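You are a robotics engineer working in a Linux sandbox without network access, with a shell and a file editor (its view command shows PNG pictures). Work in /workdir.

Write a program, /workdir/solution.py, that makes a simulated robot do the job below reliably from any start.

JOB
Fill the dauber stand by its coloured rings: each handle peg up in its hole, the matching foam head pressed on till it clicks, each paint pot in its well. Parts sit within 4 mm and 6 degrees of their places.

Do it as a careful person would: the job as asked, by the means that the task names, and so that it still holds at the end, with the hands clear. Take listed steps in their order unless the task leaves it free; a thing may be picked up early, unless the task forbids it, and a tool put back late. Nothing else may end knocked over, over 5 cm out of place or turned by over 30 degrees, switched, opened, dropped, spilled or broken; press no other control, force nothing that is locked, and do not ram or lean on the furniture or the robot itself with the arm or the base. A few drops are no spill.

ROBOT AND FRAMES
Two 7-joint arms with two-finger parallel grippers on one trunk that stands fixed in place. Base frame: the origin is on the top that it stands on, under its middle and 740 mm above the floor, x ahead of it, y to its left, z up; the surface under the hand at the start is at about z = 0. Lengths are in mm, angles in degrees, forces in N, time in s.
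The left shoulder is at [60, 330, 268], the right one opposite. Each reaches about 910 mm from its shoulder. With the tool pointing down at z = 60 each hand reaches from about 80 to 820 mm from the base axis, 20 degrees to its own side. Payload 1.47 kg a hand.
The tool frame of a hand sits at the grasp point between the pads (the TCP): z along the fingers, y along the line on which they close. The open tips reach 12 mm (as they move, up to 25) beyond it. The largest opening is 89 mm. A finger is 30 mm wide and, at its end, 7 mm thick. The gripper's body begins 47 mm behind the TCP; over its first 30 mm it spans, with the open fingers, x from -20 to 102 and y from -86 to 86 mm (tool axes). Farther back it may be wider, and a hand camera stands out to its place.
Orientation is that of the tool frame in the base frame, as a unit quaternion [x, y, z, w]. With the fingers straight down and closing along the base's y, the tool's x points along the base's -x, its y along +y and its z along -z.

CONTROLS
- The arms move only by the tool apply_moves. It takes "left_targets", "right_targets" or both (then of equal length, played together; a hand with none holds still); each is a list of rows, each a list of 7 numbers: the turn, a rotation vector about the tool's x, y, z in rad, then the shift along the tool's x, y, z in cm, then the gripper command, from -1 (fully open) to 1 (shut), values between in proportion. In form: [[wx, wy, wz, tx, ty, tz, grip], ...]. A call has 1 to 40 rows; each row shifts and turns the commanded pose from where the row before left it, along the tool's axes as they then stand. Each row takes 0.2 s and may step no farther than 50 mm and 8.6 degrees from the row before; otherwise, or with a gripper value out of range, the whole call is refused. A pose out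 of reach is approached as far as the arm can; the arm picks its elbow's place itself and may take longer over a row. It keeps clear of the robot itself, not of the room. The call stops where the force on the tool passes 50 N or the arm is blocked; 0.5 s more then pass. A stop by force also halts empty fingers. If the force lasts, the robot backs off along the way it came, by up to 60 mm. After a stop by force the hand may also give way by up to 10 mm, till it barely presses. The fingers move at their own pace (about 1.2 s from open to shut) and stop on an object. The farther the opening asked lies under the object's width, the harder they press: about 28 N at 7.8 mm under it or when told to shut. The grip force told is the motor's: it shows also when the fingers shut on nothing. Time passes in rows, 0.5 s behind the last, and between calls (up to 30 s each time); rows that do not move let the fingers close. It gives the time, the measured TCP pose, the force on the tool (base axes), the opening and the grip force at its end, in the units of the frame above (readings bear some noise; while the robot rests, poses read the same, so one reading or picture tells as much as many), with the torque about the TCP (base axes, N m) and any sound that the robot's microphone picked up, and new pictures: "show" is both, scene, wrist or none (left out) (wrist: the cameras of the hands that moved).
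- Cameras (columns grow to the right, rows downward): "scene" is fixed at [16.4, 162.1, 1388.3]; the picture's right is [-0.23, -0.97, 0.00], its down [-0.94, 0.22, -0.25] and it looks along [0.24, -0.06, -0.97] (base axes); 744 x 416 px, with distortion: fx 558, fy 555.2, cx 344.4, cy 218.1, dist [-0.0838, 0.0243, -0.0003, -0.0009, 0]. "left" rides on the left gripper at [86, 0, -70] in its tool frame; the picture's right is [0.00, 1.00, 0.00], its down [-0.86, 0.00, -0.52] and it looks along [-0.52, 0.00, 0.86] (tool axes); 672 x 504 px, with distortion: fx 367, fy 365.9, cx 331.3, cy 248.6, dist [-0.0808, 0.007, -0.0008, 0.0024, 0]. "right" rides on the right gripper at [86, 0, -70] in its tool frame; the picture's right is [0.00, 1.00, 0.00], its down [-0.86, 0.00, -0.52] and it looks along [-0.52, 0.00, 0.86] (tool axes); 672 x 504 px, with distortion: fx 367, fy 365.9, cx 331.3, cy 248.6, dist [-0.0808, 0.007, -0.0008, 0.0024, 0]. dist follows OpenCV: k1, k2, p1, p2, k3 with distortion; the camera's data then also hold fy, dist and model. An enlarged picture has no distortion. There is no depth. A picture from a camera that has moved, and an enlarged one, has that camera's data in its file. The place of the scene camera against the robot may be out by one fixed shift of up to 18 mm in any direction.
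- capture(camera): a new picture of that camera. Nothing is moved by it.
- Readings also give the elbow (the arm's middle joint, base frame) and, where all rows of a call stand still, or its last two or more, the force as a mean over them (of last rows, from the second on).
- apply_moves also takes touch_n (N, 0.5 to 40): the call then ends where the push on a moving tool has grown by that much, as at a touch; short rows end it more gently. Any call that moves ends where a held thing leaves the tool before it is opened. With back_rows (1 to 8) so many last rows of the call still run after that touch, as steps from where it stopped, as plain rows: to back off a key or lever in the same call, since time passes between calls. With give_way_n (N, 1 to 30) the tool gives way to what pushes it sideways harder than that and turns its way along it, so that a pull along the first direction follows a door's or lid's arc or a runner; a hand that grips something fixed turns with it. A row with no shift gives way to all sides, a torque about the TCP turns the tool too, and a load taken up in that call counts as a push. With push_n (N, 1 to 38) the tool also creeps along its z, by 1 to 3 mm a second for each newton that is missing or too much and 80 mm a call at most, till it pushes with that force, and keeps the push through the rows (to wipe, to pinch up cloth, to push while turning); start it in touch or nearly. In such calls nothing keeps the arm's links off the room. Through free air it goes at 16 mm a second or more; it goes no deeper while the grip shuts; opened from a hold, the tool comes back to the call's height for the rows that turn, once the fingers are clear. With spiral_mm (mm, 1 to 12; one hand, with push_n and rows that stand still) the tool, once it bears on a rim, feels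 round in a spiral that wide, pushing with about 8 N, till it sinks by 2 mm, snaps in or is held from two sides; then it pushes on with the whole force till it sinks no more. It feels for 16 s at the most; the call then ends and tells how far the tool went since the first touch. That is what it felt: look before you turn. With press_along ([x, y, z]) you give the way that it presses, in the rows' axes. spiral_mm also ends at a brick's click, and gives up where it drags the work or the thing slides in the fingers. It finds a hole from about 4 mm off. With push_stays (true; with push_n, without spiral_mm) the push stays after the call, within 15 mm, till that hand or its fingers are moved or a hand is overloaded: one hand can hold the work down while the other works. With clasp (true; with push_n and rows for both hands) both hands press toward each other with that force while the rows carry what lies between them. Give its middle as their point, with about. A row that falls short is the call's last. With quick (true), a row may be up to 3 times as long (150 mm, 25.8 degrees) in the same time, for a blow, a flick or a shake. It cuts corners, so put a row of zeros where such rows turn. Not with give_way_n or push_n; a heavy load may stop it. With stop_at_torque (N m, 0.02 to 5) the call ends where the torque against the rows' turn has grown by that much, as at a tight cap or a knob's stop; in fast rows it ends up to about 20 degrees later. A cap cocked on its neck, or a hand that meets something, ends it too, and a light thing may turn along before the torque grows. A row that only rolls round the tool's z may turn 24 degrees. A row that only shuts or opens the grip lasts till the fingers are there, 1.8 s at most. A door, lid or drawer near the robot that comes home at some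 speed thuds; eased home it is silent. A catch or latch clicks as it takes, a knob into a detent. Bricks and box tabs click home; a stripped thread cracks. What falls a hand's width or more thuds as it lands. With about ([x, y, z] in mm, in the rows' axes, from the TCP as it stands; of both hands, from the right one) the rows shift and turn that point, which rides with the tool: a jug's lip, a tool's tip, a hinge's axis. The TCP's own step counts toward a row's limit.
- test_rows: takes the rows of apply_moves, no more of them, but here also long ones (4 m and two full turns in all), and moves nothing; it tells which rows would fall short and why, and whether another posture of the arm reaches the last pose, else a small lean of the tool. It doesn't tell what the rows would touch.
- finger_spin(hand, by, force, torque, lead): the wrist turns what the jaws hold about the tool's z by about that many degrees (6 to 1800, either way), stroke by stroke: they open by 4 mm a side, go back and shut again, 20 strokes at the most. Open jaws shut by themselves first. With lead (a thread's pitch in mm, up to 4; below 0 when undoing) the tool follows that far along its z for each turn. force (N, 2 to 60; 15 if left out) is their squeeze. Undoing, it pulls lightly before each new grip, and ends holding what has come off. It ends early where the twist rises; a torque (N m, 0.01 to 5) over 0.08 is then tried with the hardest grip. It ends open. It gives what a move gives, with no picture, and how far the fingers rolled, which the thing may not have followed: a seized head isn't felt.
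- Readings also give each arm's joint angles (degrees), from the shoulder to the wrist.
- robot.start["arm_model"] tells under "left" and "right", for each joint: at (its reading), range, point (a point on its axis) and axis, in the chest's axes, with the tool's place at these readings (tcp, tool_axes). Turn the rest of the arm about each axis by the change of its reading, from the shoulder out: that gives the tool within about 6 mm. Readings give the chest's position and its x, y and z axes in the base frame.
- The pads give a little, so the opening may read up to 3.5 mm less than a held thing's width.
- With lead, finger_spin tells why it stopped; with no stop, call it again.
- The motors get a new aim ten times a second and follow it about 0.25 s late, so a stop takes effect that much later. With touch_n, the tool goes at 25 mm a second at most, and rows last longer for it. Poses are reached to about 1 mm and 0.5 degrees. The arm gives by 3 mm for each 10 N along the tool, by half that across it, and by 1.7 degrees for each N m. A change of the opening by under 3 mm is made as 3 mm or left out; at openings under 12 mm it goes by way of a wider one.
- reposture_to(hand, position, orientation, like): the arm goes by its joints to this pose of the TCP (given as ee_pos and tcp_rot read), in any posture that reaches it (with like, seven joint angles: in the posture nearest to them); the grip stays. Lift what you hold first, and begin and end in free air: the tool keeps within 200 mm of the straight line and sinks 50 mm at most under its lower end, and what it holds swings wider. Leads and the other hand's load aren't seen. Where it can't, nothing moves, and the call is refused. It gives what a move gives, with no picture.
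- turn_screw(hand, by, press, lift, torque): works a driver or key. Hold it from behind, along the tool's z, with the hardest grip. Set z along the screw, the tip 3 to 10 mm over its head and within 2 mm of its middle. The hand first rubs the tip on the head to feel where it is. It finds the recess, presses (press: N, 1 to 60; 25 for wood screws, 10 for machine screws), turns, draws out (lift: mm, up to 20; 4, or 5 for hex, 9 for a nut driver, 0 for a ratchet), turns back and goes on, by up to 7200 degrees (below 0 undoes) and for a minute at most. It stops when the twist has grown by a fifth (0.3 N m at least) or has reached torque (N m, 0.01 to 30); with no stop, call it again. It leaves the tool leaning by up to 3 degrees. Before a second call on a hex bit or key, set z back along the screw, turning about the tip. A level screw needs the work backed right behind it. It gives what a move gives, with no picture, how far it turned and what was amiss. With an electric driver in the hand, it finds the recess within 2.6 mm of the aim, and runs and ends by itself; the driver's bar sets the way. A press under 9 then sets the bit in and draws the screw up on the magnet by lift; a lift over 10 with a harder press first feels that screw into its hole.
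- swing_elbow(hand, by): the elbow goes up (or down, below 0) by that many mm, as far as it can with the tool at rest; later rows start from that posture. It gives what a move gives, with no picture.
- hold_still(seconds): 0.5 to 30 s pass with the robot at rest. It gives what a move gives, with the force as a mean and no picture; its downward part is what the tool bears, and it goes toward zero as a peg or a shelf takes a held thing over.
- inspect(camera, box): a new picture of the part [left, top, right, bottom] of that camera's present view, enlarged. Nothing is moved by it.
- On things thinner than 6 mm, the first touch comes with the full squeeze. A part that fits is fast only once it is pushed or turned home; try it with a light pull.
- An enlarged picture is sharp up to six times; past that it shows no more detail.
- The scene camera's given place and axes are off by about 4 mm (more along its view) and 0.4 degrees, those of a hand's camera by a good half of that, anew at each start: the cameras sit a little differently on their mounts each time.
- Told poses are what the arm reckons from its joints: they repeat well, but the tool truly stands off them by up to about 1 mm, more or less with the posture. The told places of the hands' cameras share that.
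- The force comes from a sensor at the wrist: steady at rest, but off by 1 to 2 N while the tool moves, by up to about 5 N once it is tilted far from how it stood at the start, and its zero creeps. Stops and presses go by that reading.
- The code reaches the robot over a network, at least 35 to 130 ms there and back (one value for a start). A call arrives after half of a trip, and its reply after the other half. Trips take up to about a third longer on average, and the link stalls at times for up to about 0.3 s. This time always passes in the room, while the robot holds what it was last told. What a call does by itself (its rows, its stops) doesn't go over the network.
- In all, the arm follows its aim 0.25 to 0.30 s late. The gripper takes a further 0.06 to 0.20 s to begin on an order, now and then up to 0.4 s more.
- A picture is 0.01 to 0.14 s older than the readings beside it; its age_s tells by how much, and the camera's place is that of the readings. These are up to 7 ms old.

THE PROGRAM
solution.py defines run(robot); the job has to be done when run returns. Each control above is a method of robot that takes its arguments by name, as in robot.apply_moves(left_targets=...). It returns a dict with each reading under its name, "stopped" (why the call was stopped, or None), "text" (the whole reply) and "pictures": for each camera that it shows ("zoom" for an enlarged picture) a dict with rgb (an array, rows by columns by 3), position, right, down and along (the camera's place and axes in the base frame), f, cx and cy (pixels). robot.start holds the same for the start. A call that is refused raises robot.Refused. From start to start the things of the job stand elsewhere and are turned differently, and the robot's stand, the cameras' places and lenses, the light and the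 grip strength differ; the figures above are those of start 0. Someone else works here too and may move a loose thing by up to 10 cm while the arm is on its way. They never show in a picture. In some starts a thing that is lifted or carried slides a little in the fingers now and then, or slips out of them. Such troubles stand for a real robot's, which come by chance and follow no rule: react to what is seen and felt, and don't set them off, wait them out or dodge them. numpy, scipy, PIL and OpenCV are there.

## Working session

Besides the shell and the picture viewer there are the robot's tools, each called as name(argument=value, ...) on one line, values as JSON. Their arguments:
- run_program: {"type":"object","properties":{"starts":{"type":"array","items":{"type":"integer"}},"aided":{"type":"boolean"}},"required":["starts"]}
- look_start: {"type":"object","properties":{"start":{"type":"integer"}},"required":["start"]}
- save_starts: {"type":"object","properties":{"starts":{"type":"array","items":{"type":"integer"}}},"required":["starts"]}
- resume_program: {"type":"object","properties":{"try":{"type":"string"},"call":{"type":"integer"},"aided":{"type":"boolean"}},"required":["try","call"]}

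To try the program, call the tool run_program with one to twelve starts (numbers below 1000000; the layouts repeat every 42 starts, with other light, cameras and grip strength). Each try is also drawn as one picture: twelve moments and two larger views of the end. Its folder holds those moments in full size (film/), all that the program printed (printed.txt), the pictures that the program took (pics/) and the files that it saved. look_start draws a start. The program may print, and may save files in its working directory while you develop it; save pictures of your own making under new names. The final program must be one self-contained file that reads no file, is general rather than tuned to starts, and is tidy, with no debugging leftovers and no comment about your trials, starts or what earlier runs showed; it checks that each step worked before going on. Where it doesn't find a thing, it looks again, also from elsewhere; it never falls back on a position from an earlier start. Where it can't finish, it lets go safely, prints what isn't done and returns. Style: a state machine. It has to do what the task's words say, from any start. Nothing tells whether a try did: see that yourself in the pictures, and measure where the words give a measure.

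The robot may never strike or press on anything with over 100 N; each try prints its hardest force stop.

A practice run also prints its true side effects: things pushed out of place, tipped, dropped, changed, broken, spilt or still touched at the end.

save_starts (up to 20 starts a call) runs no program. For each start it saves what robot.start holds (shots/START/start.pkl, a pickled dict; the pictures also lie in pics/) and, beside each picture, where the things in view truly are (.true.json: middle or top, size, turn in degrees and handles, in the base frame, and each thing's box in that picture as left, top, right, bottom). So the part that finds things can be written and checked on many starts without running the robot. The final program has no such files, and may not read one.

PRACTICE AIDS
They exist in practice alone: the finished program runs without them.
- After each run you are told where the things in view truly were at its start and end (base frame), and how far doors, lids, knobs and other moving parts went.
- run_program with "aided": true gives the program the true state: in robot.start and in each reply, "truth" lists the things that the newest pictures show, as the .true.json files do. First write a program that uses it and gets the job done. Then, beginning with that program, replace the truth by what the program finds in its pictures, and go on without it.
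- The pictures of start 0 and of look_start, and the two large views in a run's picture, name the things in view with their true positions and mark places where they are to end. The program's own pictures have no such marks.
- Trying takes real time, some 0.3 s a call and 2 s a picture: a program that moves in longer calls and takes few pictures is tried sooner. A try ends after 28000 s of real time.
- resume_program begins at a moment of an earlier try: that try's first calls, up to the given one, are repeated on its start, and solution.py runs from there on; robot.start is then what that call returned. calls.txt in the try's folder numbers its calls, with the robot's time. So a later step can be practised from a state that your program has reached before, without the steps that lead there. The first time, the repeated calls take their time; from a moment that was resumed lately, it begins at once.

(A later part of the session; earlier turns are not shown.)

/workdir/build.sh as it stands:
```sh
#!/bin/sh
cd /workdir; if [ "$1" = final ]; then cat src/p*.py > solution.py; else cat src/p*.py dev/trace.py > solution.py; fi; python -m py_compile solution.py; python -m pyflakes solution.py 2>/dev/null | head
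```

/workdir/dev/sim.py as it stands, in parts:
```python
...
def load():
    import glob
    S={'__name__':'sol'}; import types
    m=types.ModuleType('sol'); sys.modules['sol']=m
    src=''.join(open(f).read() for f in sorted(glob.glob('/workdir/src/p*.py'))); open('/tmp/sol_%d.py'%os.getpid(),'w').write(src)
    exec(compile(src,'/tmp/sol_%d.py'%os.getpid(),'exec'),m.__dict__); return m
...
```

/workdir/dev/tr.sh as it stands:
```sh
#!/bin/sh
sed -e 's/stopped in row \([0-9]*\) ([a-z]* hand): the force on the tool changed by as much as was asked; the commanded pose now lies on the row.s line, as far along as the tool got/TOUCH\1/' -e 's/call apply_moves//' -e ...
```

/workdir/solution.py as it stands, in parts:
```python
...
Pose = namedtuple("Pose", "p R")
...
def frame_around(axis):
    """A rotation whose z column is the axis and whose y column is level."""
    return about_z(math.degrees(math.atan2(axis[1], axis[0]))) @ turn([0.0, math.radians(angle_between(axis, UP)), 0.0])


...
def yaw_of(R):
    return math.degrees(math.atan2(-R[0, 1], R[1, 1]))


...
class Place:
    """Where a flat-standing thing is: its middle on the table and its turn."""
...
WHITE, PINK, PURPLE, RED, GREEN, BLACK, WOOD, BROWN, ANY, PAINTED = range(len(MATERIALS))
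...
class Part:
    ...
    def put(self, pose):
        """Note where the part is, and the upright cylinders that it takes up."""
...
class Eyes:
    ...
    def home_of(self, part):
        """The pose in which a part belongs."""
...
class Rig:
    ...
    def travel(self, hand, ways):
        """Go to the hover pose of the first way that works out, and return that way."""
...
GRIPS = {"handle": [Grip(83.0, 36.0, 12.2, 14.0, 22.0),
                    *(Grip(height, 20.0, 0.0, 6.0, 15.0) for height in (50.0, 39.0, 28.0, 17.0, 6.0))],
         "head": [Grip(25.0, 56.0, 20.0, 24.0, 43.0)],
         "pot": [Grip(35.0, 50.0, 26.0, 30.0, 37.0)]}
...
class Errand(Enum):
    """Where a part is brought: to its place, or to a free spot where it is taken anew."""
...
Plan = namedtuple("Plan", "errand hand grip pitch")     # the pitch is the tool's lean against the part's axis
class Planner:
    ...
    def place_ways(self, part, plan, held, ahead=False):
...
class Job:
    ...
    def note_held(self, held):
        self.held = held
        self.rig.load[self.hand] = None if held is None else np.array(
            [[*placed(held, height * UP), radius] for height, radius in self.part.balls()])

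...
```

run_program(starts=[3044,3045,3047,3051,3062,3064])

```text
start 3044: the program ran to its end; ended at 586 s after 477 calls; force stops 0; side effects: none; picture: runs/034_start3044/film.png
truly, at the start (base frame, mm): white dauber handle middle [337.0, 198.0, 57.0], turned -90.0 degrees; white paint pot middle [398.0, -358.0, 32.0], turned 119.0 degrees; pink dauber handle middle [255.0, 198.0, 57.0], turned -90.0 degrees; pink paint pot middle [485.0, 163.0, 32.0], turned -106.0 degrees; purple dauber handle middle [337.0, 274.0, 57.0], turned -90.0 degrees; purple paint pot middle [483.0, -203.0, 32.0], turned -41.0 degrees; red dauber handle middle [255.0, 350.0, 57.0], turned -90.0 degrees; red paint pot middle [366.0, 375.0, 32.0], turned 73.0 degrees; green dauber handle middle [255.0, 274.0, 57.0], turned -90.0 degrees; green paint pot middle [503.0, -336.0, 32.0], turned -48.0 degrees; white foam head middle [264.0, -420.0, 30.0], turned 27.0 degrees; pink foam head middle [337.0, -314.0, 30.0], turned -90.0 degrees; purple foam head middle [255.0, -314.0, 30.0], turned -90.0 degrees; red foam head middle [255.0, -238.0, 30.0], turned -90.0 degrees; green foam head middle [369.0, -228.0, 30.0], turned -15.0 degrees; dauber stand middle [318.0, -20.0, 29.0], turned -90.0 degrees
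truly, at the end (base frame, mm): white dauber handle middle [347.0, 108.0, 65.0], turned -90.0 degrees; white paint pot middle [291.0, 108.0, 38.0], turned -167.0 degrees; pink dauber handle middle [347.0, 44.0, 65.0], turned -60.0 degrees; pink paint pot middle [292.0, 45.0, 38.0], turned -15.0 degrees; purple dauber handle middle [347.0, -20.0, 65.0], turned -104.0 degrees; purple paint pot middle [292.0, -20.0, 38.0], turned 48.0 degrees; red dauber handle middle [347.0, -84.0, 65.0], turned -75.0 degrees; red paint pot middle [292.0, -84.0, 38.0], turned -2.0 degrees; green dauber handle middle [347.0, -148.0, 65.0], turned -45.0 degrees; green paint pot middle [292.0, -147.0, 38.0], turned 27.0 degrees; white foam head middle [347.0, 108.0, 124.0], turned 147.0 degrees; pink foam head middle [347.0, 44.0, 124.0], turned -105.0 degrees; purple foam head middle [347.0, -20.0, 124.0], turned -15.0 degrees; red foam head middle [347.0, -84.0, 124.0], turned -60.0 degrees; green foam head middle [347.0, -148.0, 124.0], turned 0.0 degrees; lilac t-shirt middle [165.0, -736.0, 32.0], its own corners (two of the hem, then the upper outer ends) [[119.0, -733.0, 2.0], [165.0, -750.0, 1.0], [214.0, -814.0, 1.0], [155.0, -629.0, 4.0]], the middle of its top edge [216.0, -710.0, 2.0], 21% lying open
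The stand is filled.

start 3045: the program ran to its end; ended at 748 s after 697 calls; force stops 0; side effects: none; picture: runs/034_start3045/film.png
truly, at the start (base frame, mm): white dauber handle middle [337.0, 198.0, 57.0], turned -90.0 degrees; white paint pot middle [370.0, -378.0, 32.0], turned -25.0 degrees; pink dauber handle middle [255.0, 198.0, 57.0], turned -90.0 degrees; pink paint pot middle [497.0, 124.0, 32.0], turned -50.0 degrees; purple dauber handle middle [337.0, 274.0, 57.0], turned -90.0 degrees; purple paint pot middle [485.0, -207.0, 32.0], turned 160.0 degrees; red dauber handle middle [255.0, 350.0, 57.0], turned -90.0 degrees; red paint pot middle [364.0, 378.0, 32.0], turned 37.0 degrees; green dauber handle middle [255.0, 274.0, 57.0], turned -90.0 degrees; green paint pot middle [488.0, -306.0, 32.0], turned 168.0 degrees; white foam head middle [216.0, -324.0, 30.0], turned -57.0 degrees; pink foam head middle [375.0, -293.0, 30.0], turned -94.0 degrees; purple foam head middle [311.0, -300.0, 30.0], turned -148.0 degrees; red foam head middle [255.0, -238.0, 30.0], turned -90.0 degrees; green foam head middle [423.0, -202.0, 30.0], turned -69.0 degrees; dauber stand middle [318.0, -20.0, 29.0], turned -90.0 degrees
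truly, at the end (base frame, mm): white paint pot middle [292.0, 108.0, 38.0], turned 177.0 degrees; pink dauber handle middle [347.0, 44.0, 65.0], turned -60.0 degrees; pink paint pot middle [292.0, 44.0, 38.0], turned 40.0 degrees; purple dauber handle middle [347.0, -20.0, 65.0], turned -151.0 degrees; purple paint pot middle [292.0, -20.0, 38.0], turned 99.0 degrees; red dauber handle middle [347.0, -84.0, 65.0], turned -74.0 degrees; red paint pot middle [293.0, -84.0, 38.0], turned -41.0 degrees; green dauber handle middle [347.0, -148.0, 65.0], turned -45.0 degrees; green paint pot middle [293.0, -148.0, 38.0], turned 153.0 degrees; white foam head middle [347.0, 108.0, 124.0], turned -117.0 degrees; pink foam head middle [347.0, 44.0, 124.0], turned -109.0 degrees; purple foam head middle [347.0, -20.0, 125.0], turned -178.0 degrees; red foam head middle [347.0, -84.0, 124.0], turned -56.0 degrees; green foam head middle [347.0, -148.0, 124.0], turned -54.0 degrees; lilac t-shirt middle [165.0, -736.0, 32.0], its own corners (two of the hem, then the upper outer ends) [[119.0, -733.0, 2.0], [165.0, -750.0, 1.0], [214.0, -814.0, 1.0], [155.0, -629.0, 4.0]], the middle of its top edge [216.0, -710.0, 2.0], 21% lying open
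carry: no way for the right hand
carry: no way for the right hand
carry: no way for the right hand
carry: the right arm was stopped on its way: stopped in row 7 (right hand): the held thing left the tool; the commanded pose is now the measured one
The stand is filled.

start 3047: the program ran to its end; ended at 572 s after 466 calls; force stops 0; side effects: none; picture: runs/034_start3047/film.png
truly, at the start (base frame, mm): white dauber handle middle [337.0, 198.0, 57.0], turned -90.0 degrees; white paint pot middle [391.0, -417.0, 32.0], turned 95.0 degrees; pink dauber handle middle [255.0, 198.0, 57.0], turned -90.0 degrees; pink paint pot middle [492.0, 120.0, 32.0], turned -18.0 degrees; purple dauber handle middle [337.0, 274.0, 57.0], turned -90.0 degrees; purple paint pot middle [479.0, -203.0, 32.0], turned 178.0 degrees; red dauber handle middle [255.0, 350.0, 57.0], turned -90.0 degrees; red paint pot middle [337.0, 350.0, 32.0], turned -90.0 degrees; green dauber handle middle [255.0, 274.0, 57.0], turned -90.0 degrees; green paint pot middle [500.0, -262.0, 32.0], turned -172.0 degrees; white foam head middle [299.0, -408.0, 30.0], turned 19.0 degrees; pink foam head middle [337.0, -314.0, 30.0], turned -90.0 degrees; purple foam head middle [255.0, -314.0, 30.0], turned -90.0 degrees; red foam head middle [255.0, -238.0, 30.0], turned -90.0 degrees; green foam head middle [337.0, -238.0, 30.0], turned -90.0 degrees; dauber stand middle [318.0, -20.0, 29.0], turned -90.0 degrees
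truly, at the end (base frame, mm): white dauber handle middle [347.0, 108.0, 65.0], turned -105.0 degrees; white paint pot middle [292.0, 108.0, 38.0], turned -133.0 degrees; pink dauber handle middle [347.0, 44.0, 65.0], turned -60.0 degrees; pink paint pot middle [292.0, 45.0, 38.0], turned 77.0 degrees; purple dauber handle middle [347.0, -20.0, 65.0], turned -89.0 degrees; purple paint pot middle [292.0, -20.0, 38.0], turned 88.0 degrees; red dauber handle middle [347.0, -84.0, 65.0], turned -75.0 degrees; red paint pot middle [292.0, -84.0, 38.0], turned 180.0 degrees; green dauber handle middle [347.0, -148.0, 65.0], turned -45.0 degrees; green paint pot middle [292.0, -148.0, 38.0], turned -105.0 degrees; white foam head middle [347.0, 108.0, 124.0], turned -26.0 degrees; pink foam head middle [347.0, 44.0, 124.0], turned -30.0 degrees; purple foam head middle [347.0, -20.0, 124.0], turned -27.0 degrees; red foam head middle [347.0, -84.0, 124.0], turned -60.0 degrees; green foam head middle [347.0, -148.0, 124.0], turned -75.0 degrees; lilac t-shirt middle [165.0, -736.0, 32.0], its own corners (two of the hem, then the upper outer ends) [[119.0, -733.0, 2.0], [164.0, -750.0, 1.0], [214.0, -814.0, 1.0], [155.0, -629.0, 4.0]], the middle of its top edge [216.0, -710.0, 2.0], 21% lying open
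grasp: the right arm was stopped on its way: stopped in row 4 (right hand): the held thing left the tool; the commanded pose is now the measured one
The stand is filled.

start 3051: the program ran to its end; ended at 571 s after 457 calls; force stops 0; side effects: none; picture: runs/034_start3051/film.png
truly, at the start (base frame, mm): white dauber handle middle [337.0, 98.0, 57.0], turned -90.0 degrees; white paint pot middle [394.0, -479.0, 32.0], turned -58.0 degrees; pink dauber handle middle [255.0, 98.0, 57.0], turned -90.0 degrees; pink paint pot middle [435.0, 17.0, 32.0], turned 172.0 degrees; purple dauber handle middle [337.0, 174.0, 57.0], turned -90.0 degrees; purple paint pot middle [448.0, -311.0, 32.0], turned -33.0 degrees; red dauber handle middle [255.0, 250.0, 57.0], turned -90.0 degrees; red paint pot middle [413.0, 274.0, 32.0], turned -36.0 degrees; green dauber handle middle [255.0, 174.0, 57.0], turned -90.0 degrees; green paint pot middle [481.0, -403.0, 32.0], turned 139.0 degrees; white foam head middle [224.0, -475.0, 30.0], turned -129.0 degrees; pink foam head middle [403.0, -409.0, 30.0], turned 125.0 degrees; purple foam head middle [255.0, -414.0, 30.0], turned -90.0 degrees; red foam head middle [277.0, -332.0, 30.0], turned 64.0 degrees; green foam head middle [365.0, -321.0, 30.0], turned 127.0 degrees; dauber stand middle [318.0, -120.0, 29.0], turned -90.0 degrees
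truly, at the end (base frame, mm): white dauber handle middle [347.0, 8.0, 65.0], turned -120.0 degrees; white paint pot middle [292.0, 9.0, 38.0], turned 78.0 degrees; pink dauber handle middle [347.0, -56.0, 65.0], turned -74.0 degrees; pink paint pot middle [292.0, -56.0, 38.0], turned 67.0 degrees; purple dauber handle middle [347.0, -120.0, 65.0], turned -74.0 degrees; purple paint pot middle [292.0, -120.0, 38.0], turned 27.0 degrees; red dauber handle middle [347.0, -184.0, 65.0], turned -75.0 degrees; red paint pot middle [292.0, -184.0, 38.0], turned 144.0 degrees; green dauber handle middle [347.0, -248.0, 65.0], turned -30.0 degrees; green paint pot middle [292.0, -247.0, 38.0], turned -113.0 degrees; white foam head middle [347.0, 8.0, 124.0], turned -144.0 degrees; pink foam head middle [347.0, -56.0, 124.0], turned -175.0 degrees; purple foam head middle [347.0, -120.0, 124.0], turned -30.0 degrees; red foam head middle [347.0, -184.0, 124.0], turned 108.0 degrees; green foam head middle [347.0, -248.0, 124.0], turned 126.0 degrees; lilac t-shirt middle [165.0, -836.0, 32.0], its own corners (two of the hem, then the upper outer ends) [[119.0, -833.0, 2.0], [165.0, -850.0, 1.0], [214.0, -914.0, 1.0], [155.0, -729.0, 4.0]], the middle of its top edge [216.0, -810.0, 2.0], 21% lying open
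a view is left out: no way for the left hand
The stand is filled.

start 3062: the program ran to its end; ended at 524 s after 440 calls; force stops 0; side effects: none; picture: runs/034_start3062/film.png
truly, at the start (base frame, mm): white dauber handle middle [337.0, 198.0, 57.0], turned -90.0 degrees; white paint pot middle [385.0, -373.0, 32.0], turned -2.0 degrees; pink dauber handle middle [255.0, 198.0, 57.0], turned -90.0 degrees; pink paint pot middle [443.0, 171.0, 32.0], turned 134.0 degrees; purple dauber handle middle [337.0, 274.0, 57.0], turned -90.0 degrees; purple paint pot middle [441.0, -198.0, 32.0], turned 173.0 degrees; red dauber handle middle [255.0, 350.0, 57.0], turned -90.0 degrees; red paint pot middle [347.0, 370.0, 32.0], turned 110.0 degrees; green dauber handle middle [255.0, 274.0, 57.0], turned -90.0 degrees; green paint pot middle [502.0, -335.0, 32.0], turned 141.0 degrees; white foam head middle [233.0, -413.0, 30.0], turned 145.0 degrees; pink foam head middle [398.0, -253.0, 30.0], turned -9.0 degrees; purple foam head middle [242.0, -332.0, 30.0], turned -97.0 degrees; red foam head middle [255.0, -238.0, 30.0], turned -90.0 degrees; green foam head middle [337.0, -238.0, 30.0], turned -90.0 degrees; dauber stand middle [318.0, -20.0, 29.0], turned -90.0 degrees
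truly, at the end (base frame, mm): white paint pot middle [292.0, 108.0, 38.0], turned 72.0 degrees; pink dauber handle middle [347.0, 44.0, 65.0], turned -60.0 degrees; pink paint pot middle [292.0, 44.0, 38.0], turned -121.0 degrees; purple dauber handle middle [347.0, -20.0, 65.0], turned -105.0 degrees; purple paint pot middle [293.0, -20.0, 38.0], turned 82.0 degrees; red dauber handle middle [347.0, -84.0, 65.0], turned -75.0 degrees; red paint pot middle [292.0, -84.0, 38.0], turned 35.0 degrees; green dauber handle middle [347.0, -148.0, 65.0], turned -45.0 degrees; green paint pot middle [292.0, -148.0, 38.0], turned -133.0 degrees; white foam head middle [347.0, 108.0, 124.0], turned 100.0 degrees; pink foam head middle [347.0, 44.0, 124.0], turned 35.0 degrees; purple foam head middle [347.0, -20.0, 124.0], turned -22.0 degrees; red foam head middle [347.0, -84.0, 124.0], turned -60.0 degrees; green foam head middle [347.0, -148.0, 124.0], turned -75.0 degrees; lilac t-shirt middle [165.0, -736.0, 32.0], its own corners (two of the hem, then the upper outer ends) [[119.0, -733.0, 2.0], [165.0, -750.0, 1.0], [214.0, -814.0, 1.0], [155.0, -629.0, 4.0]], the middle of its top edge [216.0, -710.0, 2.0], 21% lying open
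the green pot is not where it was seen
The stand is filled.

start 3064: the program ran to its end; ended at 680 s after 511 calls; force stops 0; side effects: none; picture: runs/034_start3064/film.png
truly, at the start (base frame, mm): white dauber handle middle [337.0, 148.0, 57.0], turned -90.0 degrees; white paint pot middle [337.0, -440.0, 32.0], turned -90.0 degrees; pink dauber handle middle [255.0, 148.0, 57.0], turned -90.0 degrees; pink paint pot middle [488.0, 105.0, 32.0], turned -164.0 degrees; purple dauber handle middle [337.0, 224.0, 57.0], turned -90.0 degrees; purple paint pot middle [411.0, -247.0, 32.0], turned 126.0 degrees; red dauber handle middle [255.0, 300.0, 57.0], turned -90.0 degrees; red paint pot middle [391.0, 320.0, 32.0], turned -162.0 degrees; green dauber handle middle [255.0, 224.0, 57.0], turned -90.0 degrees; green paint pot middle [393.0, -363.0, 32.0], turned -120.0 degrees; white foam head middle [259.0, -477.0, 30.0], turned 132.0 degrees; pink foam head middle [337.0, -364.0, 30.0], turned -90.0 degrees; purple foam head middle [249.0, -313.0, 30.0], turned -178.0 degrees; red foam head middle [143.0, -123.0, 21.0], turned 61.0 degrees; green foam head middle [337.0, -288.0, 30.0], turned -90.0 degrees; dauber stand middle [318.0, -70.0, 29.0], turned -90.0 degrees
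truly, at the end (base frame, mm): white dauber handle middle [347.0, 58.0, 65.0], turned -91.0 degrees; white paint pot middle [292.0, 58.0, 38.0], turned 28.0 degrees; pink dauber handle middle [347.0, -6.0, 65.0], turned -75.0 degrees; pink paint pot middle [292.0, -6.0, 38.0], turned -74.0 degrees; purple dauber handle middle [347.0, -70.0, 65.0], turned -105.0 degrees; purple paint pot middle [292.0, -70.0, 38.0], turned 22.0 degrees; red dauber handle middle [347.0, -134.0, 65.0], turned -62.0 degrees; red paint pot middle [292.0, -134.0, 38.0], turned 123.0 degrees; green paint pot middle [292.0, -197.0, 38.0], turned 99.0 degrees; white foam head middle [347.0, 58.0, 124.0], turned 102.0 degrees; pink foam head middle [347.0, -6.0, 125.0], turned -30.0 degrees; purple foam head middle [347.0, -70.0, 124.0], turned 137.0 degrees; red foam head middle [347.0, -134.0, 124.0], turned 61.0 degrees; green foam head middle [347.0, -198.0, 124.0], turned -90.0 degrees; lilac t-shirt middle [165.0, -786.0, 32.0], its own corners (two of the hem, then the upper outer ends) [[119.0, -783.0, 2.0], [165.0, -800.0, 1.0], [214.0, -864.0, 1.0], [155.0, -679.0, 4.0]], the middle of its top edge [216.0, -760.0, 2.0], 21% lying open
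grasp: the left arm was stopped on its way: stopped in row 4 (left hand): the held thing left the tool; the commanded pose is now the measured one
The stand is filled.
```

```bash
cd /workdir && awk '{print $1,$2,$4}' runs/034_start3045/calls.txt | awk '{ if ($3==last) {n++} else { if (last!="") printf "%s x%d (#%s @%s) | ", last, n, c0, t0; last=$3; n=1; c0=$1; t0=$2 } } END {print last, n}' | tr '|' '\n' | awk '$1=="test_rows" && substr($2,2)+0>=3' ; ls runs/034_start3045/pics | wc -l; ls runs/034_start3045/pics | tr '\n' ' ' | sed 's/\.png//g; s/[0-9]*_[a-z]*\.json //g'; cat dev/trace.py
```

```text
 test_rows x4 (#49 @93.5) 
 test_rows x8 (#101 @163.7) 
 test_rows x4 (#127 @190.9) 
 test_rows x4 (#149 @218.7) 
 test_rows x5 (#194 @273.9) 
 test_rows x4 (#220 @300.3) 
 test_rows x5 (#243 @325.9) 
 test_rows x5 (#267 @352.5) 
 test_rows x8 (#291 @379.0) 
 test_rows x6 (#310 @399.7) 
 test_rows x19 (#323 @413.4) 
 test_rows x12 (#343 @417.6) 
 test_rows x12 (#356 @420.9) 
 test_rows x12 (#369 @423.8) 
 test_rows x12 (#382 @426.8) 
 test_rows x12 (#395 @430.0) 
 test_rows x12 (#408 @432.8) 
 test_rows x12 (#421 @435.8) 
 test_rows x12 (#434 @439.1) 
 test_rows x3 (#456 @453.7) 
 test_rows x8 (#466 @466.3) 
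 test_rows x4 (#499 @518.1) 
 test_rows x8 (#513 @537.9) 
 test_rows x6 (#531 @557.1) 
 test_rows x8 (#544 @571.2) 
 test_rows x8 (#577 @613.6) 
 test_rows x8 (#620 @680.0) 
 test_rows x6 (#650 @708.2) 
 test_rows x7 (#663 @721.6) 
166
000_left 000_right 000_scene 004_right 012_left 015_left 019_left 023_left 027_left 030_left 034_left 042_right 045_right 049_right 053_right 056_right 060_right 072_left 082_left 091_left 095_left 104_left 113_left 117_left 134_left 142_left 146_left 158_left 166_left 171_left 183_left 190_left 198_right 207_right 214_right 220_right 232_right 234_right 242_right 247_right 259_right 266_right 272_right 284_right 292_right 297_right 310_right 317_right 323_right 340_right 347_right 356_right 500_right 504_right 511_right 527_right 530_right 534_right 537_right 540_right 543_right 547_right 550_right 560_left 576_left 583_left 592_left 608_left 619_left 627_right 642_right 646_right 654_left 663_left 667_left 672_left 687_left 706_left 716_left 730_left 737_left 740_left 743_left 

# ---- development trace (not part of the final program)
import time as _time, traceback as _tb
def run(robot):
    np.set_printoptions(precision=1,suppress=True,linewidth=200)
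    F=open('trace.txt','w'); truth={}; n=[0]
    def log(*a): F.write(' '.join(map(str,a))+'\n'); F.flush()
    job=Job(robot); rig,eyes,room=job.rig,job.eyes,job.room
    def err(part,pose=None):
        name=f"{COLOURS[part.colour]} "+{'handle':'dauber handle','head':'foam head','pot':'paint pot'}[part.kind] if part.colour<5 else ''
        t=truth.get(name); pose=pose or part.pose
        if pose is None: return 'nopose'
        m=placed(pose,part.solid.middle); s=f"{m} tilt {angle_between(pose.R[:,2],UP):.1f}"
        return s+(f" ERR {m-t['centre']} /{t['tilt']}" if t else '')
    call0=rig.call
    def call(control,**k):
        r=call0(control,**k)
        for t in r.get('truth',[]) or []: truth[t['name']]=t
        h=job.hand; notes=[l for l in r['text'].splitlines() if l.startswith(('heard','note','spiral')) or 'out of reach' in l]
        if r['stopped'] or notes or control!='apply_moves' or 'push_n' in k:
            log('    call',control,{a:b for a,b in k.items() if 'targets' not in a and a not in('position','orientation','like')},'t',r['time'],'stopped:',r['stopped'],notes,'z',rig.measured(h).p,'w',rig.width(h),'F',r[h+'_ft_force'])
            if 'push_n' in k: log('      ',r['text'][:300].replace('\n',' | '))
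        return r
    rig.call=call
    ir0=rig.in_reach
    def in_reach(hand,path):
        k=len(rig.verdicts); r=ir0(hand,path)
        if not r and len(rig.verdicts)>k: log('    test_rows',path.p[-1],list(rig.verdicts.values())[-1][:400])
        return r
    rig.in_reach=in_reach
    ph0=rig.photograph
    def ph(h):
        a=rig.aim[h]; d=ph0(h); n[0]+=1; m=rig.measured(h)
        log(f"    pic {n[0]} {h} tcp {m.p.tolist()} w {rig.width(h)} yaw {yaw_of(m.R):.0f} lean {math.degrees(math.asin(-m.R[2,0])):.0f} track {np.linalg.norm(a.p-m.p):.1f} {np.degrees(np.linalg.norm(rotvec_of(a.R.T@m.R))):.2f}"); return d
    rig.photograph=ph
    def wrap(o,name,f):
        g=getattr(o,name)
        def w(*a,**k):
            r=g(*a,**k); log('   ',name,f(r,*a)); return r
        setattr(o,name,w)
    wrap(eyes,'examine',lambda r,p,pic:f"{r} {p.score:.2f} {p.profile} v{len(p.views)} {err(p)}")
    wrap(eyes,'in_hand',lambda r,p,pic,held,w:f"{r.score:.2f} foot {r.pose.p} was {held.p} axis {np.degrees(r.pose.R[:2,2])} was {np.degrees(held.R[:2,2])} {err(p,joined(pic.tool,r.pose))}")
    wrap(eyes,'at_home',lambda r,p,pic:f"{p.name} {r[0].score:.2f} share {r[1]:.2f} {err(p,r[0].pose)}")
    wrap(eyes,'track_stand',lambda r,pic:f"{r} {room.stand.xy.round(2).tolist()} {room.stand.yaw:.2f}")
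    wrap(eyes,'calibrate',lambda r,c,pics:f"{r} {room.stand.xy.round(2).tolist()} {room.stand.yaw:.2f} mount {c.mount.p.round(3).tolist()} {np.degrees(rotvec_of(c.told_mount.R.T@c.mount.R)).round(4).tolist()} cast {c.cast.round(4).tolist()} board {room.board.xy.round(1).tolist()}")
    wrap(job.planner,'plan',lambda r,p,h,fl:f"{r.hand} pitch {r.pitch} {r.errand.name} at {r.grip.height}")
    wrap(rig,'sink_to',lambda r,h,g:f"{rig.measured(h).p-g.p} t {rig.reading['time']}")
    sc0=eyes.scan; known={}
    def scan(pics):
        sc0(pics)
        for p in room.parts.values():
            k=(round(p.score,2),None if p.pose is None else tuple(p.middle.round()))
            if known.get(p)!=k and not p.placed and (p is not job.part or len(pics)>1 or not known.get(p,(0,))[0]): log('      seen',p.name,f"{p.score:.2f} v{len(p.views)}",err(p))
            known[p]=k
    eyes.scan=scan
    st0=job.step
    def step(s):
        t=_time.process_time(); log(s.name,job.part.name if job.part else '',f"t {rig.reading['time']}")
        try: r=st0(s)
        except Exception: log(_tb.format_exc()); raise
        if r is State.RECOVER: log('  !! SETBACK')
        if _time.process_time()-t>6: log(f'    cpu {_time.process_time()-t:.0f}')
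        return r
    job.step=step
    import builtins
    def pr(*a): log('  >>',*a); builtins.print(*a)
    globals()['print']=pr
    job.run(); log('END',rig.reading['time'],'cpu',_time.process_time())
```

View /workdir/runs/034_start3045/film.png

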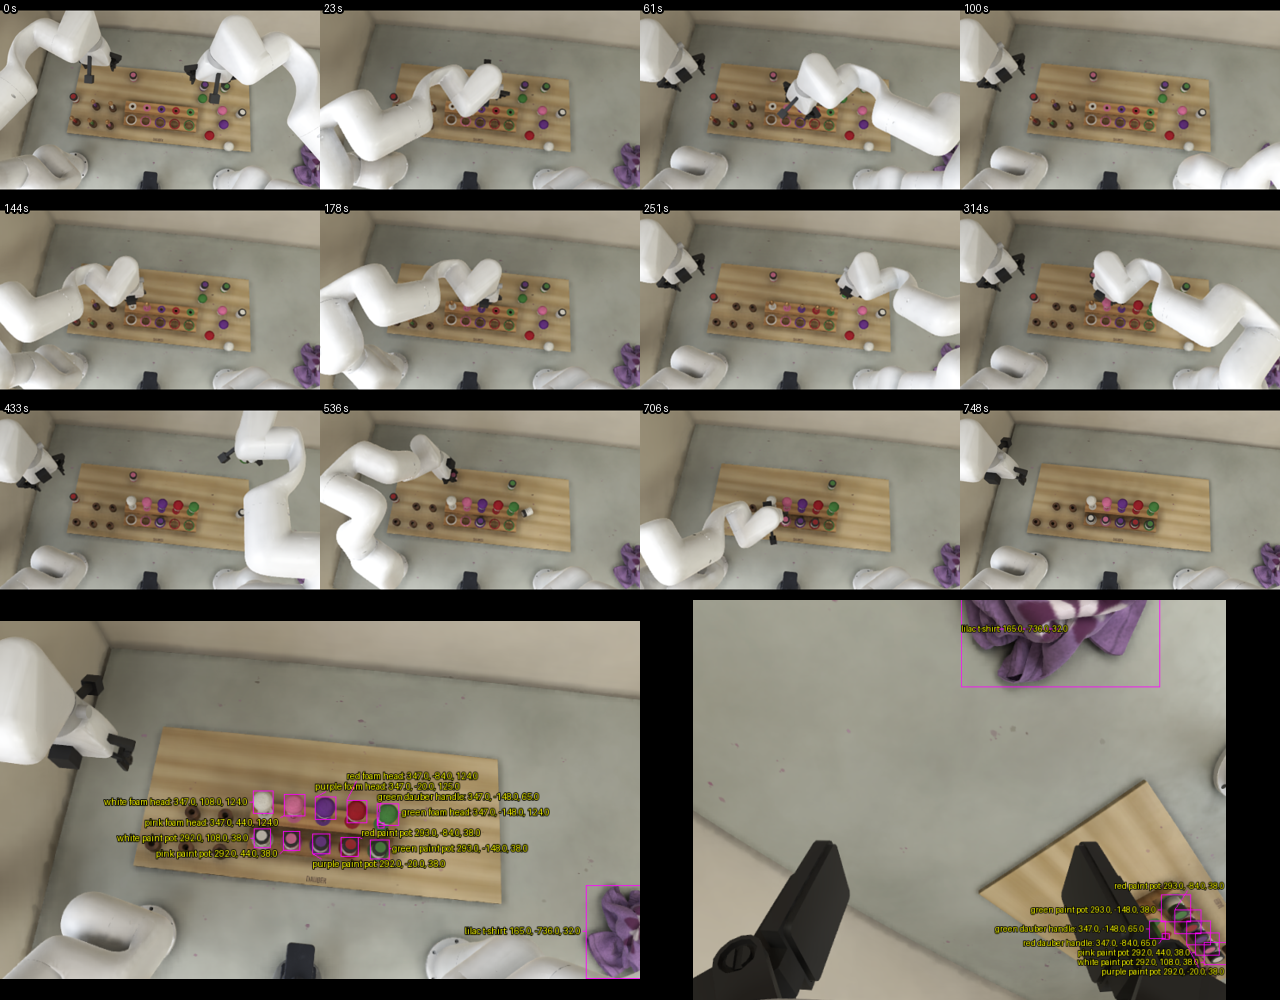

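```bash
cd /workdir && cp solution.py dev/final_12of12.py && ./build.sh && md5sum dev/final_12of12.py
```

```text
e82809fc2f86406385ae27ecad3ed4bb  dev/final_12of12.py
```

run_program(starts=[3045], aided=true)

```text
start 3045: the program ran to its end; ended at 588 s after 470 calls; force stops 0; side effects: none; picture: runs/035_start3045/film.png
truly, at the start (base frame, mm): white dauber handle middle [337.0, 198.0, 57.0], turned -90.0 degrees; white paint pot middle [370.0, -378.0, 32.0], turned -25.0 degrees; pink dauber handle middle [255.0, 198.0, 57.0], turned -90.0 degrees; pink paint pot middle [497.0, 124.0, 32.0], turned -50.0 degrees; purple dauber handle middle [337.0, 274.0, 57.0], turned -90.0 degrees; purple paint pot middle [485.0, -207.0, 32.0], turned 160.0 degrees; red dauber handle middle [255.0, 350.0, 57.0], turned -90.0 degrees; red paint pot middle [364.0, 378.0, 32.0], turned 37.0 degrees; green dauber handle middle [255.0, 274.0, 57.0], turned -90.0 degrees; green paint pot middle [488.0, -306.0, 32.0], turned 168.0 degrees; white foam head middle [216.0, -324.0, 30.0], turned -57.0 degrees; pink foam head middle [375.0, -293.0, 30.0], turned -94.0 degrees; purple foam head middle [311.0, -300.0, 30.0], turned -148.0 degrees; red foam head middle [255.0, -238.0, 30.0], turned -90.0 degrees; green foam head middle [423.0, -202.0, 30.0], turned -69.0 degrees; dauber stand middle [318.0, -20.0, 29.0], turned -90.0 degrees
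truly, at the end (base frame, mm): white dauber handle middle [347.0, 108.0, 65.0], turned -104.0 degrees; white paint pot middle [292.0, 108.0, 38.0], turned 65.0 degrees; pink dauber handle middle [347.0, 44.0, 65.0], turned -60.0 degrees; pink paint pot middle [292.0, 44.0, 38.0], turned 40.0 degrees; purple dauber handle middle [347.0, -20.0, 65.0], turned -90.0 degrees; purple paint pot middle [292.0, -20.0, 38.0], turned -20.0 degrees; red dauber handle middle [347.0, -84.0, 65.0], turned -64.0 degrees; red paint pot middle [292.0, -83.0, 38.0], turned -38.0 degrees; green dauber handle middle [347.0, -148.0, 65.0], turned -49.0 degrees; green paint pot middle [292.0, -148.0, 38.0], turned -116.0 degrees; white foam head middle [347.0, 108.0, 124.0], turned -117.0 degrees; pink foam head middle [347.0, 44.0, 124.0], turned -109.0 degrees; purple foam head middle [347.0, -20.0, 124.0], turned -177.0 degrees; red foam head middle [347.0, -84.0, 124.0], turned -60.0 degrees; green foam head middle [347.0, -148.0, 124.0], turned -54.0 degrees; lilac t-shirt middle [165.0, -736.0, 32.0], its own corners (two of the hem, then the upper outer ends) [[119.0, -733.0, 2.0], [165.0, -750.0, 1.0], [214.0, -814.0, 1.0], [155.0, -629.0, 4.0]], the middle of its top edge [216.0, -710.0, 2.0], 21% lying open
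carry: the right arm was stopped on its way: stopped in row 14 (right hand): the held thing left the tool; the commanded pose is now the measured one
The stand is filled.
```

```bash
cd /workdir && cp dev/final_12of12.py solution.py; grep -n "test_rows" runs/035_start3045/trace.txt | cut -c1-420 | head -20; for n in 340 347 356 500; do python - <<EOF
import json
d=json.load(open('runs/034_start3045/pics/${n}_right.json'))
print($n,{k:v for k,v in d.items() if k in('position','right','down','along')})
EOF
done; sed -n 312,362p runs/034_start3045/calls.txt | awk '{printf "%s %s %s | ",$1,$2,$4}'; echo; sed -n 432,475p runs/034_start3045/calls.txt | awk '{printf "%s %s %s | ",$1,$2,$4}'; cat dev/sim.py
```

```text
340 {'position': [180.5, -19.1, 120.5], 'right': [0.0051, 1.0, 0.0021], 'down': [0.5758, -0.0047, 0.8176], 'along': [0.8176, -0.0029, -0.5758]}
347 {'position': [179.9, -18.9, 141.1], 'right': [0.0053, 1.0, -0.007], 'down': [0.575, 0.0027, 0.8181], 'along': [0.8181, -0.0084, -0.575]}
356 {'position': [423.5, -194.7, 160.1], 'right': [0.8642, 0.503, -0.0005], 'down': [0.3291, -0.5647, 0.7569], 'along': [0.3805, -0.6543, -0.6535]}
500 {'position': [410.1, -74.1, 124.5], 'right': [0.7072, 0.7071, -0.0036], 'down': [0.4649, -0.4613, 0.7557], 'along': [0.5327, -0.5361, -0.6549]}
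312 400.0 test_rows | 313 400.2 test_rows | 314 400.4 test_rows | 315 400.5 test_rows | 316 404.0 apply_moves | 317 404.1 test_rows | 318 404.9 apply_moves | 319 406.4 apply_moves | 320 409.8 apply_moves | 321 411.8 apply_moves | 322 413.3 apply_moves | 323 413.4 test_rows | 324 413.5 test_rows | 325 413.6 test_rows | 326 413.8 test_rows | 327 413.9 test_rows | 328 414.0 test_rows | 329 414.2 test_rows | 330 414.3 test_rows | 331 414.4 test_rows | 332 414.6 test_rows | 333 414.7 test_rows | 334 414.9 test_rows | 335 415.1 test_rows | 336 415.1 test_rows | 337 415.2 test_rows | 338 415.3 test_rows | 339 415.4 test_rows | 340 415.5 test_rows | 341 415.6 test_rows | 342 417.4 apply_moves | 343 417.6 test_rows | 344 417.8 test_rows | 345 418.0 test_rows | 346 418.4 test_rows | 347 418.5 test_rows | 348 418.6 test_rows | 349 418.9 test_rows | 350 419.1 test_rows | 351 419.2 test_rows | 352 419.4 test_rows | 353 419.6 test_rows | 354 419.8 test_rows | 355 420.7 apply_moves | 356 420.9 test_rows | 357 421.0 test_rows | 358 421.1 test_rows | 359 421.3 test_rows | 360 421.4 test_rows | 361 421.6 test_rows | 362 421.8 test_rows | 
432 437.9 test_rows | 433 438.8 apply_moves | 434 439.1 test_rows | 435 439.3 test_rows | 436 439.5 test_rows | 437 439.8 test_rows | 438 439.9 test_rows | 439 440.1 test_rows | 440 440.2 test_rows | 441 440.4 test_rows | 442 440.5 test_rows | 443 440.7 test_rows | 444 440.9 test_rows | 445 441.1 test_rows | 446 442.0 apply_moves | 447 442.9 test_rows | 448 443.0 test_rows | 449 445.4 apply_moves | 450 445.5 test_rows | 451 446.3 apply_moves | 452 449.7 apply_moves | 453 450.9 apply_moves | 454 452.1 apply_moves | 455 452.9 apply_moves | 456 453.7 test_rows | 457 453.8 test_rows | 458 453.9 test_rows | 459 457.0 apply_moves | 460 457.0 test_rows | 461 457.9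 apply_moves | 462 459.3 apply_moves | 463 462.7 apply_moves | 464 464.7 apply_moves | 465 466.1 apply_moves | 466 466.3 test_rows | 467 466.7 test_rows | 468 466.9 test_rows | 469 467.1 test_rows | 470 467.2 test_rows | 471 467.4 test_rows | 472 467.6 test_rows | 473 467.7 test_rows | 474 469.5 apply_moves | 475 469.7 test_rows | """Offline check of the planning: kinematic stand-in + eyes that know the truth."""
import numpy as np,pickle,json,sys,os,time,math
sys.path.insert(0,'/workdir/dev')
def load():
    import glob
    S={'__name__':'sol'}; import types
    m=types.ModuleType('sol'); sys.modules['sol']=m
    src=''.join(open(f).read() for f in sorted(glob.glob('/workdir/src/p*.py'))); open('/tmp/sol_%d.py'%os.getpid(),'w').write(src)
    exec(compile(src,'/tmp/sol_%d.py'%os.getpid(),'exec'),m.__dict__); return m
M=load(); globals().update({k:v for k,v in M.__dict__.items() if not k.startswith('__')})
NAME={'handle':'dauber handle','head':'foam head','pot':'paint pot'}
class Fake:
    class Refused(Exception): pass
    def __init__(s,n):
        s.start=pickle.load(open(f'/workdir/shots/{n}/start.pkl','rb')); s.th={}
        for c in ['scene','left','right']:
            for t in json.load(open(f'/workdir/shots/{n}/pics/000_{c}.true.json'))['things']: s.th[t['name']]=t
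        s.r=dict(s.start); s.t=0; s.job=None
        s.arm={h:Arm(s.start['arm_model'][h],np.array(s.start['chest position'])) for h in HANDS}
        s.q={h:np.radians(s.start[h+'_joint angles']) for h in s.arm}; s.nrep=0; s.log=[]
        s.cmd={h:Pose(np.array(s.start[h+'_ee_pos']),Rotation.from_quat(s.start[h+'_tcp_rot']).as_matrix()) for h in s.arm}
    def rep(s,h,text=''):
        s.r=dict(s.r); s.r[h+'_ee_pos']=s.cmd[h].p.tolist(); s.r[h+'_tcp_rot']=Rotation.from_matrix(s.cmd[h].R).as_quat().tolist()
        s.r[h+'_joint angles']=np.degrees(s.q[h]).tolist(); s.r['time']=round(s.t,1); s.r['stopped']=None; s.r['text']=text; s.r[h+'_ft_force']=[0,0,0]; return s.r
    def apply_moves(s,**k):
        h='left' if 'left_targets' in k else 'right'; j=s.job; stop=None; text=''
        for r in k[h+'_targets']:
            assert np.linalg.norm(r[:3])<.1501 and np.linalg.norm(r[3:6])<5,r
            p,R=s.cmd[h]; s.cmd[h]=Pose(p+R@np.array(r[3:6])*10,R@turn(r[:3])); s.t+=.2
            if 'touch_n' in k and j.held is not None and s.cmd[h].p[2]<j.way.goal.p[2]:
                s.cmd[h].p[2]=j.way.goal.p[2]; stop='the force on the tool changed by as much as was asked'; text='heard: snap' if j.part.kind=='head' else ''
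            s.q[h]=s.arm[h].approach(s.q[h][None],s.cmd[h],3)[0][0]; w=(1-r[6])*44.5
            s.r[h+'_width']=max(w,{'handle':19.7 if not j.plan or j.plan.grip.height>80 else 11.6,'head':28.4,'pot':34.1}[j.part.kind]) if j.part and w<GRIPS[j.part.kind][0].wide-1 and (j.held is not None or w<13 or j.part.kind!='handle') else w
            s.log.append((h,s.q[h].copy()))
            if stop: break
        s.t+=.6; r=s.rep(h,text); r['stopped']=stop; r['pictures']={h:None}; return r
    def hold_still(s,seconds): s.t+=seconds; return s.rep('left')
    def test_rows(s,**k): return {'text':'every row is in reach'}
    def reposture_to(s,hand,position,orientation,like):
        s.cmd[hand]=Pose(np.array(position),Rotation.from_quat(orientation).as_matrix()); q=np.radians(like)
        s.t+=.7+np.degrees(abs(q-s.q[hand]).max())/50; s.q[hand]=q; s.nrep+=1; return s.rep(hand)
class Pic:
    def __init__(s,tool): s.tool=tool
    def cover(s,*a): pass
    def balance_on_wood(s): pass
def make(n,seed=0,tweak=None):
    f=Fake(n); job=Job(f); f.job=job; rig,room,eyes=job.rig,job.room,job.eyes; th=f.th; rng=np.random.default_rng(seed+n)
    if tweak: tweak(th,rng)
    def look():
        rig.photograph(job.hand); return Pic(rig.measured(job.hand))
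    job.look=look
    st=th.get('dauber stand') or {'centre':np.array(th['white dauber handle']['centre'])-[19,218,0],'yaw':-90}
    def find_stand(p): room.move_stand(Place(np.array(st['centre'][:2],float),st['yaw']+90.0)); return True
    def find_board(p): room.board=Place(room.stand.xy+[62.0,0],0.0)
    def calibrate(c,p): eyes.ring_colours=list(np.random.default_rng(n+seed).permutation(5)); return True
    def scan(p):
        for (kind,c),part in room.parts.items():
            t=th.get(f'{COLOURS[c]} {NAME[kind]}')
            if part.pose is not None: continue
            if t is None: t={'centre':[150,-130,21],'tilt':0}
            a=rng.uniform(0,2*np.pi)
            if 5<t['tilt']<135 and seed<10: a=min(np.radians(t['yaw']+np.array([90,-90])),key=lambda a:room.on_board_by(np.array(t['centre'])+20*np.array([np.cos(a),np.sin(a),0])))
            tl=np.radians(t['tilt']); ax=np.array([np.cos(a)*np.sin(tl),np.sin(a)*np.sin(tl),np.cos(tl)]); R=frame_around(ax)
            part.adopt(Find(.9,Pose(np.array(t['centre'])-R@part.solid.middle,R),'handle in socket' if kind=='handle' and t['tilt']<5 else kind),[])
    def examine(part,p):
        ax=part.axis
        if part.tilt<5: ax=UP
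        R=frame_around(ax); part.adopt(Find(.9,Pose(part.middle-R@part.solid.middle,R),'handle in socket' if part.kind=='handle' and part.tilt<5 else part.kind),[]); return True
    eyes.find_stand,eyes.find_board,eyes.calibrate,eyes.scan,eyes.examine=find_stand,find_board,calibrate,scan,examine
    eyes.review=lambda *a:None; eyes.track_stand=lambda p:True
    eyes.at_home=lambda part,p:(Find(.9,eyes.home_of(part),part.kind),1.0)
    eyes.in_hand=lambda part,p,held,w:Find(.9,held,part.kind)
    return f,job
def one(n,seed=0,verbose=False,tweak=None):
    f,job=make(n,seed,tweak); out=[]; M.print=lambda *a:(out.append(f'[{job.part.name if job.part else ""}] '+' '.join(a)),verbose and print('  >>',*a))
    plans=[]; p0=job.planner.plan
    def plan(*a):
        r=p0(*a); plans.append(f"{a[0].name.split()[1][:2]}:{r.hand[0]}{r.pitch:.0f}{'' if r.errand is Errand.HOME else r.errand.name[0]}"); return r
    job.planner.plan=plan
    t=time.process_time(); job.run()
    from collections import Counter
    return f"{n} t {f.t:.0f} rep {f.nrep} cpu {time.process_time()-t:.0f} "+' '.join(plans)+''.join(f'\n      {c}x {m}' for m,c in Counter(out).items() if m!='[] The stand is filled.')
if __name__=='__main__':
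    np.set_printoptions(precision=1,suppress=True,linewidth=200)
    from multiprocessing import Pool
    a=sys.argv[1:]; seed=int(os.environ.get('SEED',0))
    ns=range(42) if a==['all'] else list(map(int,a))
    def safe(n):
        try: return one(n,seed)
        except Exception:
            import traceback; return f'{n} '+traceback.format_exc()
    with Pool(2) as P:
        for r in P.imap(safe,ns): print(r.replace('ha:','').replace('he:','').replace('po:',''),flush=True)
```

```bash
cd /workdir && ls dev shots | tr '\n' ' ' | cut -c1-1500; echo; head -c 600 runs/034_start3045/calls.txt; cat runs/034_start3045/pics/356_right.json; grep -n "green pot" -A14 runs/035_start3045/trace.txt | dev/tr.sh | cut -c1-200 | sed -n 15,75p
```

```text
dev: NOTES.md c1.py c2.py c3.py collect.py d1.py d2.py d3.py d4.py d5.py d6.py d7.py d8.py data.py dbg1.py e1.py e2.py e3.py e4.py ed.py exp.py fake.py fake2.py final_12of12.py g1.py g2.py g3.py g4.py g5.py g6.py g7.py g8.py h1.py h2.py inh.py kin.py mont.py ortho.py pm.py pots.py rp.py runpics.py sim.py sm.py stress.py t1.py t1b.py t2.py t3.py t4.py t5.py t6.py t7.py tr.sh trace.py v1.py v10.py v11.py v12.py v13.py v2.py v3.py v4.py v5.py v6.py v7.py v8.py v9.py vis.py w1.py w2.py w3.py xlib.py  shots: 0 1 10 1000 1001 1002 1003 1004 1005 1006 1007 1008 1009 1010 1011 1012 1013 1014 1015 1016 1017 1018 1019 1020 1021 1022 1023 1024 1025 1026 1027 1028 1029 1030 1031 1032 1033 1034 1035 1036 1037 1038 1039 1040 1041 1042 1043 1044 1045 1046 1047 1048 1049 1050 1051 1052 1053 1054 1055 1056 1057 1058 1059 11 12 13 14 15 16 17 18 19 2 20 21 22 23 24 25 26 27 28 29 3 30 31 32 33 34 35 36 37 38 39 4 40 41 42 43 44 45 46 47 48 49 5 50 51 52 53 54 55 56 57 58 59 6 7 8 9 

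1 0.2 s test_rows
2 5.6 s apply_moves
3 6.4 s apply_moves
4 6.7 s test_rows
5 10.0 s apply_moves
6 12.0 s reposture_to
7 12.1 s test_rows
8 17.5 s apply_moves
9 18.3 s apply_moves
10 19.2 s test_rows
11 21.8 s apply_moves
12 23.4 s apply_moves
13 23.6 s test_rows
14 26.0 s apply_moves
15 26.8 s apply_moves
16 27.1 s test_rows
17 29.5 s apply_moves
18 30.3 s apply_moves
19 31.1 s test_rows
20 35.3 s apply_moves
21 36.1 s apply_moves
22 36.4 s test_rows
23 39.8 s apply_moves
24 40.6 s apply_moves
25 40.9 s test_rows
26 44.5 s apply_moves
27 45.3 s apply_moves
28 46.0 s test_rows
29 48.1 s apply_{"position": [423.5, -194.7, 160.1], "right": [0.8642, 0.503, -0.0005], "down": [0.3291, -0.5647, 0.7569], "along": [0.3805, -0.6543, -0.6535], "f": 367.0, "cx": 331.3, "cy": 248.6, "fy": 365.9, "dist": [-0.0808, 0.007, -0.0008, 0.0024, 0], "model": "radial", "age_s": 0.034}49-INSERT pink handle t 119.1
--
233:APPROACH green pot t 397.6
234- plan right pitch 18.0 HOME at 35.0
235- pic 48 right [487.4, -281.6, 120.8] w 50.2 yaw -90 lean 18 track 0.8 0.19
236- examine True 0.87 pot v3 [ 488.3 -305.9 31.1] tilt 0.2 ERR [ 0.3 0.1 -0.9] /0
237:GRASP green pot t 402.2
238:CARRY green pot t 410.6
239:ALIGN green pot t 416.0
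240- pic 49 right [287.1, -147.0, 91.8] w 33.7 yaw -15 lean 18 track 0.6 0.18
241- in_hand 0.75 foot [11. 0.2 42.9] was [10.7 0. 43.1] axis [-17.6 0. ] was [-17.7 -0. ] [ 289.7 -147.5 70.1] tilt 0.0 ERR [-0.3 0.5 0.1] /0
242- track_stand True [318.51, -19.44] -0.16
243:INSERT green pot t 416.8
244- sink_to [ 0.1 -0.1 -0.5] t 419.8
245- {'touch_n': 5.0} t 421.9 stopped: TOUCH8 [] z [ 289.5 -147.1 59.1] w 33.7 F [-0.8, -0.8, 1.2]
246:RELEASE green pot t 421.9
247- pic 50 right [289.2, -147.5, 112.5] w 50.2 yaw -15 lean 18 track 0.8 0.11
248: at_home green pot 0.82 share 0.83 [ 291.8 -147.6 37.3] tilt 0.2 ERR [-0.2 0.4 -0.7] /0
249:CHOOSE green pot t 425.1
250-APPROACH white pot t 425.1
251- plan right pitch 24.0 HOME at 35.0
252- pic 51 right [368.5, -344.6, 118.7] w 50.2 yaw -90 lean 24 track 1.9 0.35
253- examine True 0.82 pot v3 [ 370.3 -377.9 31.6] tilt 0.2 ERR [ 0.3 0.1 -0.4] /0
254-GRASP white pot t 431.7
255-CARRY white pot t 440.0
256-ALIGN white pot t 445.6
257- pic 52 right [289.0, 108.2, 89.2] w 33.7 yaw -0 lean 24 track 1.4 0.34
258- in_hand 0.71 foot [14.6 0.4 41.3] was [14.2 0. 41.3] axis [-23.5 -0.3] was [-23.2 -0. ] [292.5 108.4 68. ] tilt 0.4 ERR [-0.5 0.4 0. ] /0
259- track_stand True [316.95, -19.61] -0.28
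260-INSERT white pot t 446.4
261- sink_to [ 0.1 0.5 -0.3] t 449.3
262- {'touch_n': 5.0} t 450.7 stopped: TOUCH4 [] z [288.1 108.7 67.5] w 33.7 F [-0.3, -0.8, 0.7]
263- sink_to [-0. -0.1 0.3] t 453.5
--
357: at_home green pot 0.82 share 0.82 [ 291.4 -147.5 37.5] tilt 0.1 ERR [-0.6 0.5 -0.5] /0
358: at_home green pot 0.63 share 0.48 [ 291.1 -148.7 37.5] tilt 0.1 ERR [-0.9 -0.7 -0.5] /0
359-FINISH t 580.4
360- >> The stand is filled.
361- call reposture_to {'hand': 'right'} t 587.6 stopped: None [] z [ 329.9 -719.9 319.4] w 88.8 F [0.0, -0.8, 0.4]
362-END 587.6 cpu 70.056935183
```

save_starts(starts=[3045])

```text
shots/3045: start.pkl, pics/000_scene.true.json, pics/000_right.true.json, pics/000_left.true.json
```

```bash
cd /workdir && python - <<'EOF'
import pickle
s=pickle.load(open('shots/3045/start.pkl','rb'))
src=open('dev/final_12of12.py').read()
dbg='''

ARM=%r
CH=%r
def run(robot):
    np.set_printoptions(precision=1,suppress=True,linewidth=200)
    st=dict(robot.start); st.setdefault('arm_model',ARM); st.setdefault('chest position',CH)
    class Rb:
        start=st; Refused=robot.Refused
        def __getattr__(s,n):
            def f(**k):
                try: r=getattr(robot,n)(**k)
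                except robot.Refused as e:
                    print(n,'REFUSED',np.array(k.get('position',0)),np.array(k.get('like',0)),str(e)[:400]); raise
                if n=='test_rows': print('  test',len(k['right_targets']),r['text'][:330].replace('\\n',' | '))
                else: print(n,r['right_ee_pos'],r['right_joint angles'],r['stopped'])
                return r
            return f
    print(st['right_ee_pos'],st['right_tcp_rot'],st['right_joint angles'],st['left_ee_pos'],st['left_joint angles'])
    job=Job(Rb()); rig,room,eyes=job.rig,job.room,job.eyes
    room.stand=Place(np.array([318.0,-20.0]),0.0); room.board=Place(np.array([380.0,-20.0]),0.0)
    eyes.ring_colours=[GREEN,RED,PURPLE,PINK,WHITE]
    for (kind,c),p in room.parts.items():
        if kind!='pot' or c==PURPLE:
            p.put(eyes.home_of(p)); p.placed=True; p.score=.9
    for c,xy in((WHITE,(370,-378)),(PINK,(497,124)),(RED,(364,378))):
        p=room.parts['pot',c]; p.put(Pose(np.array([*xy,9.0]),np.eye(3))); p.score=.9
    job.hand='right'; job.parked={'left'}; job.part=room.parts['pot',GREEN]
    rig.opening['right']=26.0
    job.plan=Plan(Errand.HOME,'right',GRIPS['pot'][0],18.0)
    a=math.radians(18)
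    job.note_held(Pose(np.array([10.7,0,43.1]),frame_around(np.array([-math.sin(a),0,-math.cos(a)]))))
    ways=job.planner.place_ways(job.part,job.plan,job.held)
    for w in ways: print('way',w.goal.p,round(yaw_of(w.goal.R)),np.degrees(w.posture),round(w.cost,1))
    try: rig.travel('right',ways)
    except Setback as e: print(e)
''' % (s['arm_model'], s['chest position'])
open('solution.py','w').write(src+dbg)
EOF
python -m py_compile solution.py
```

```text
(no output)
```

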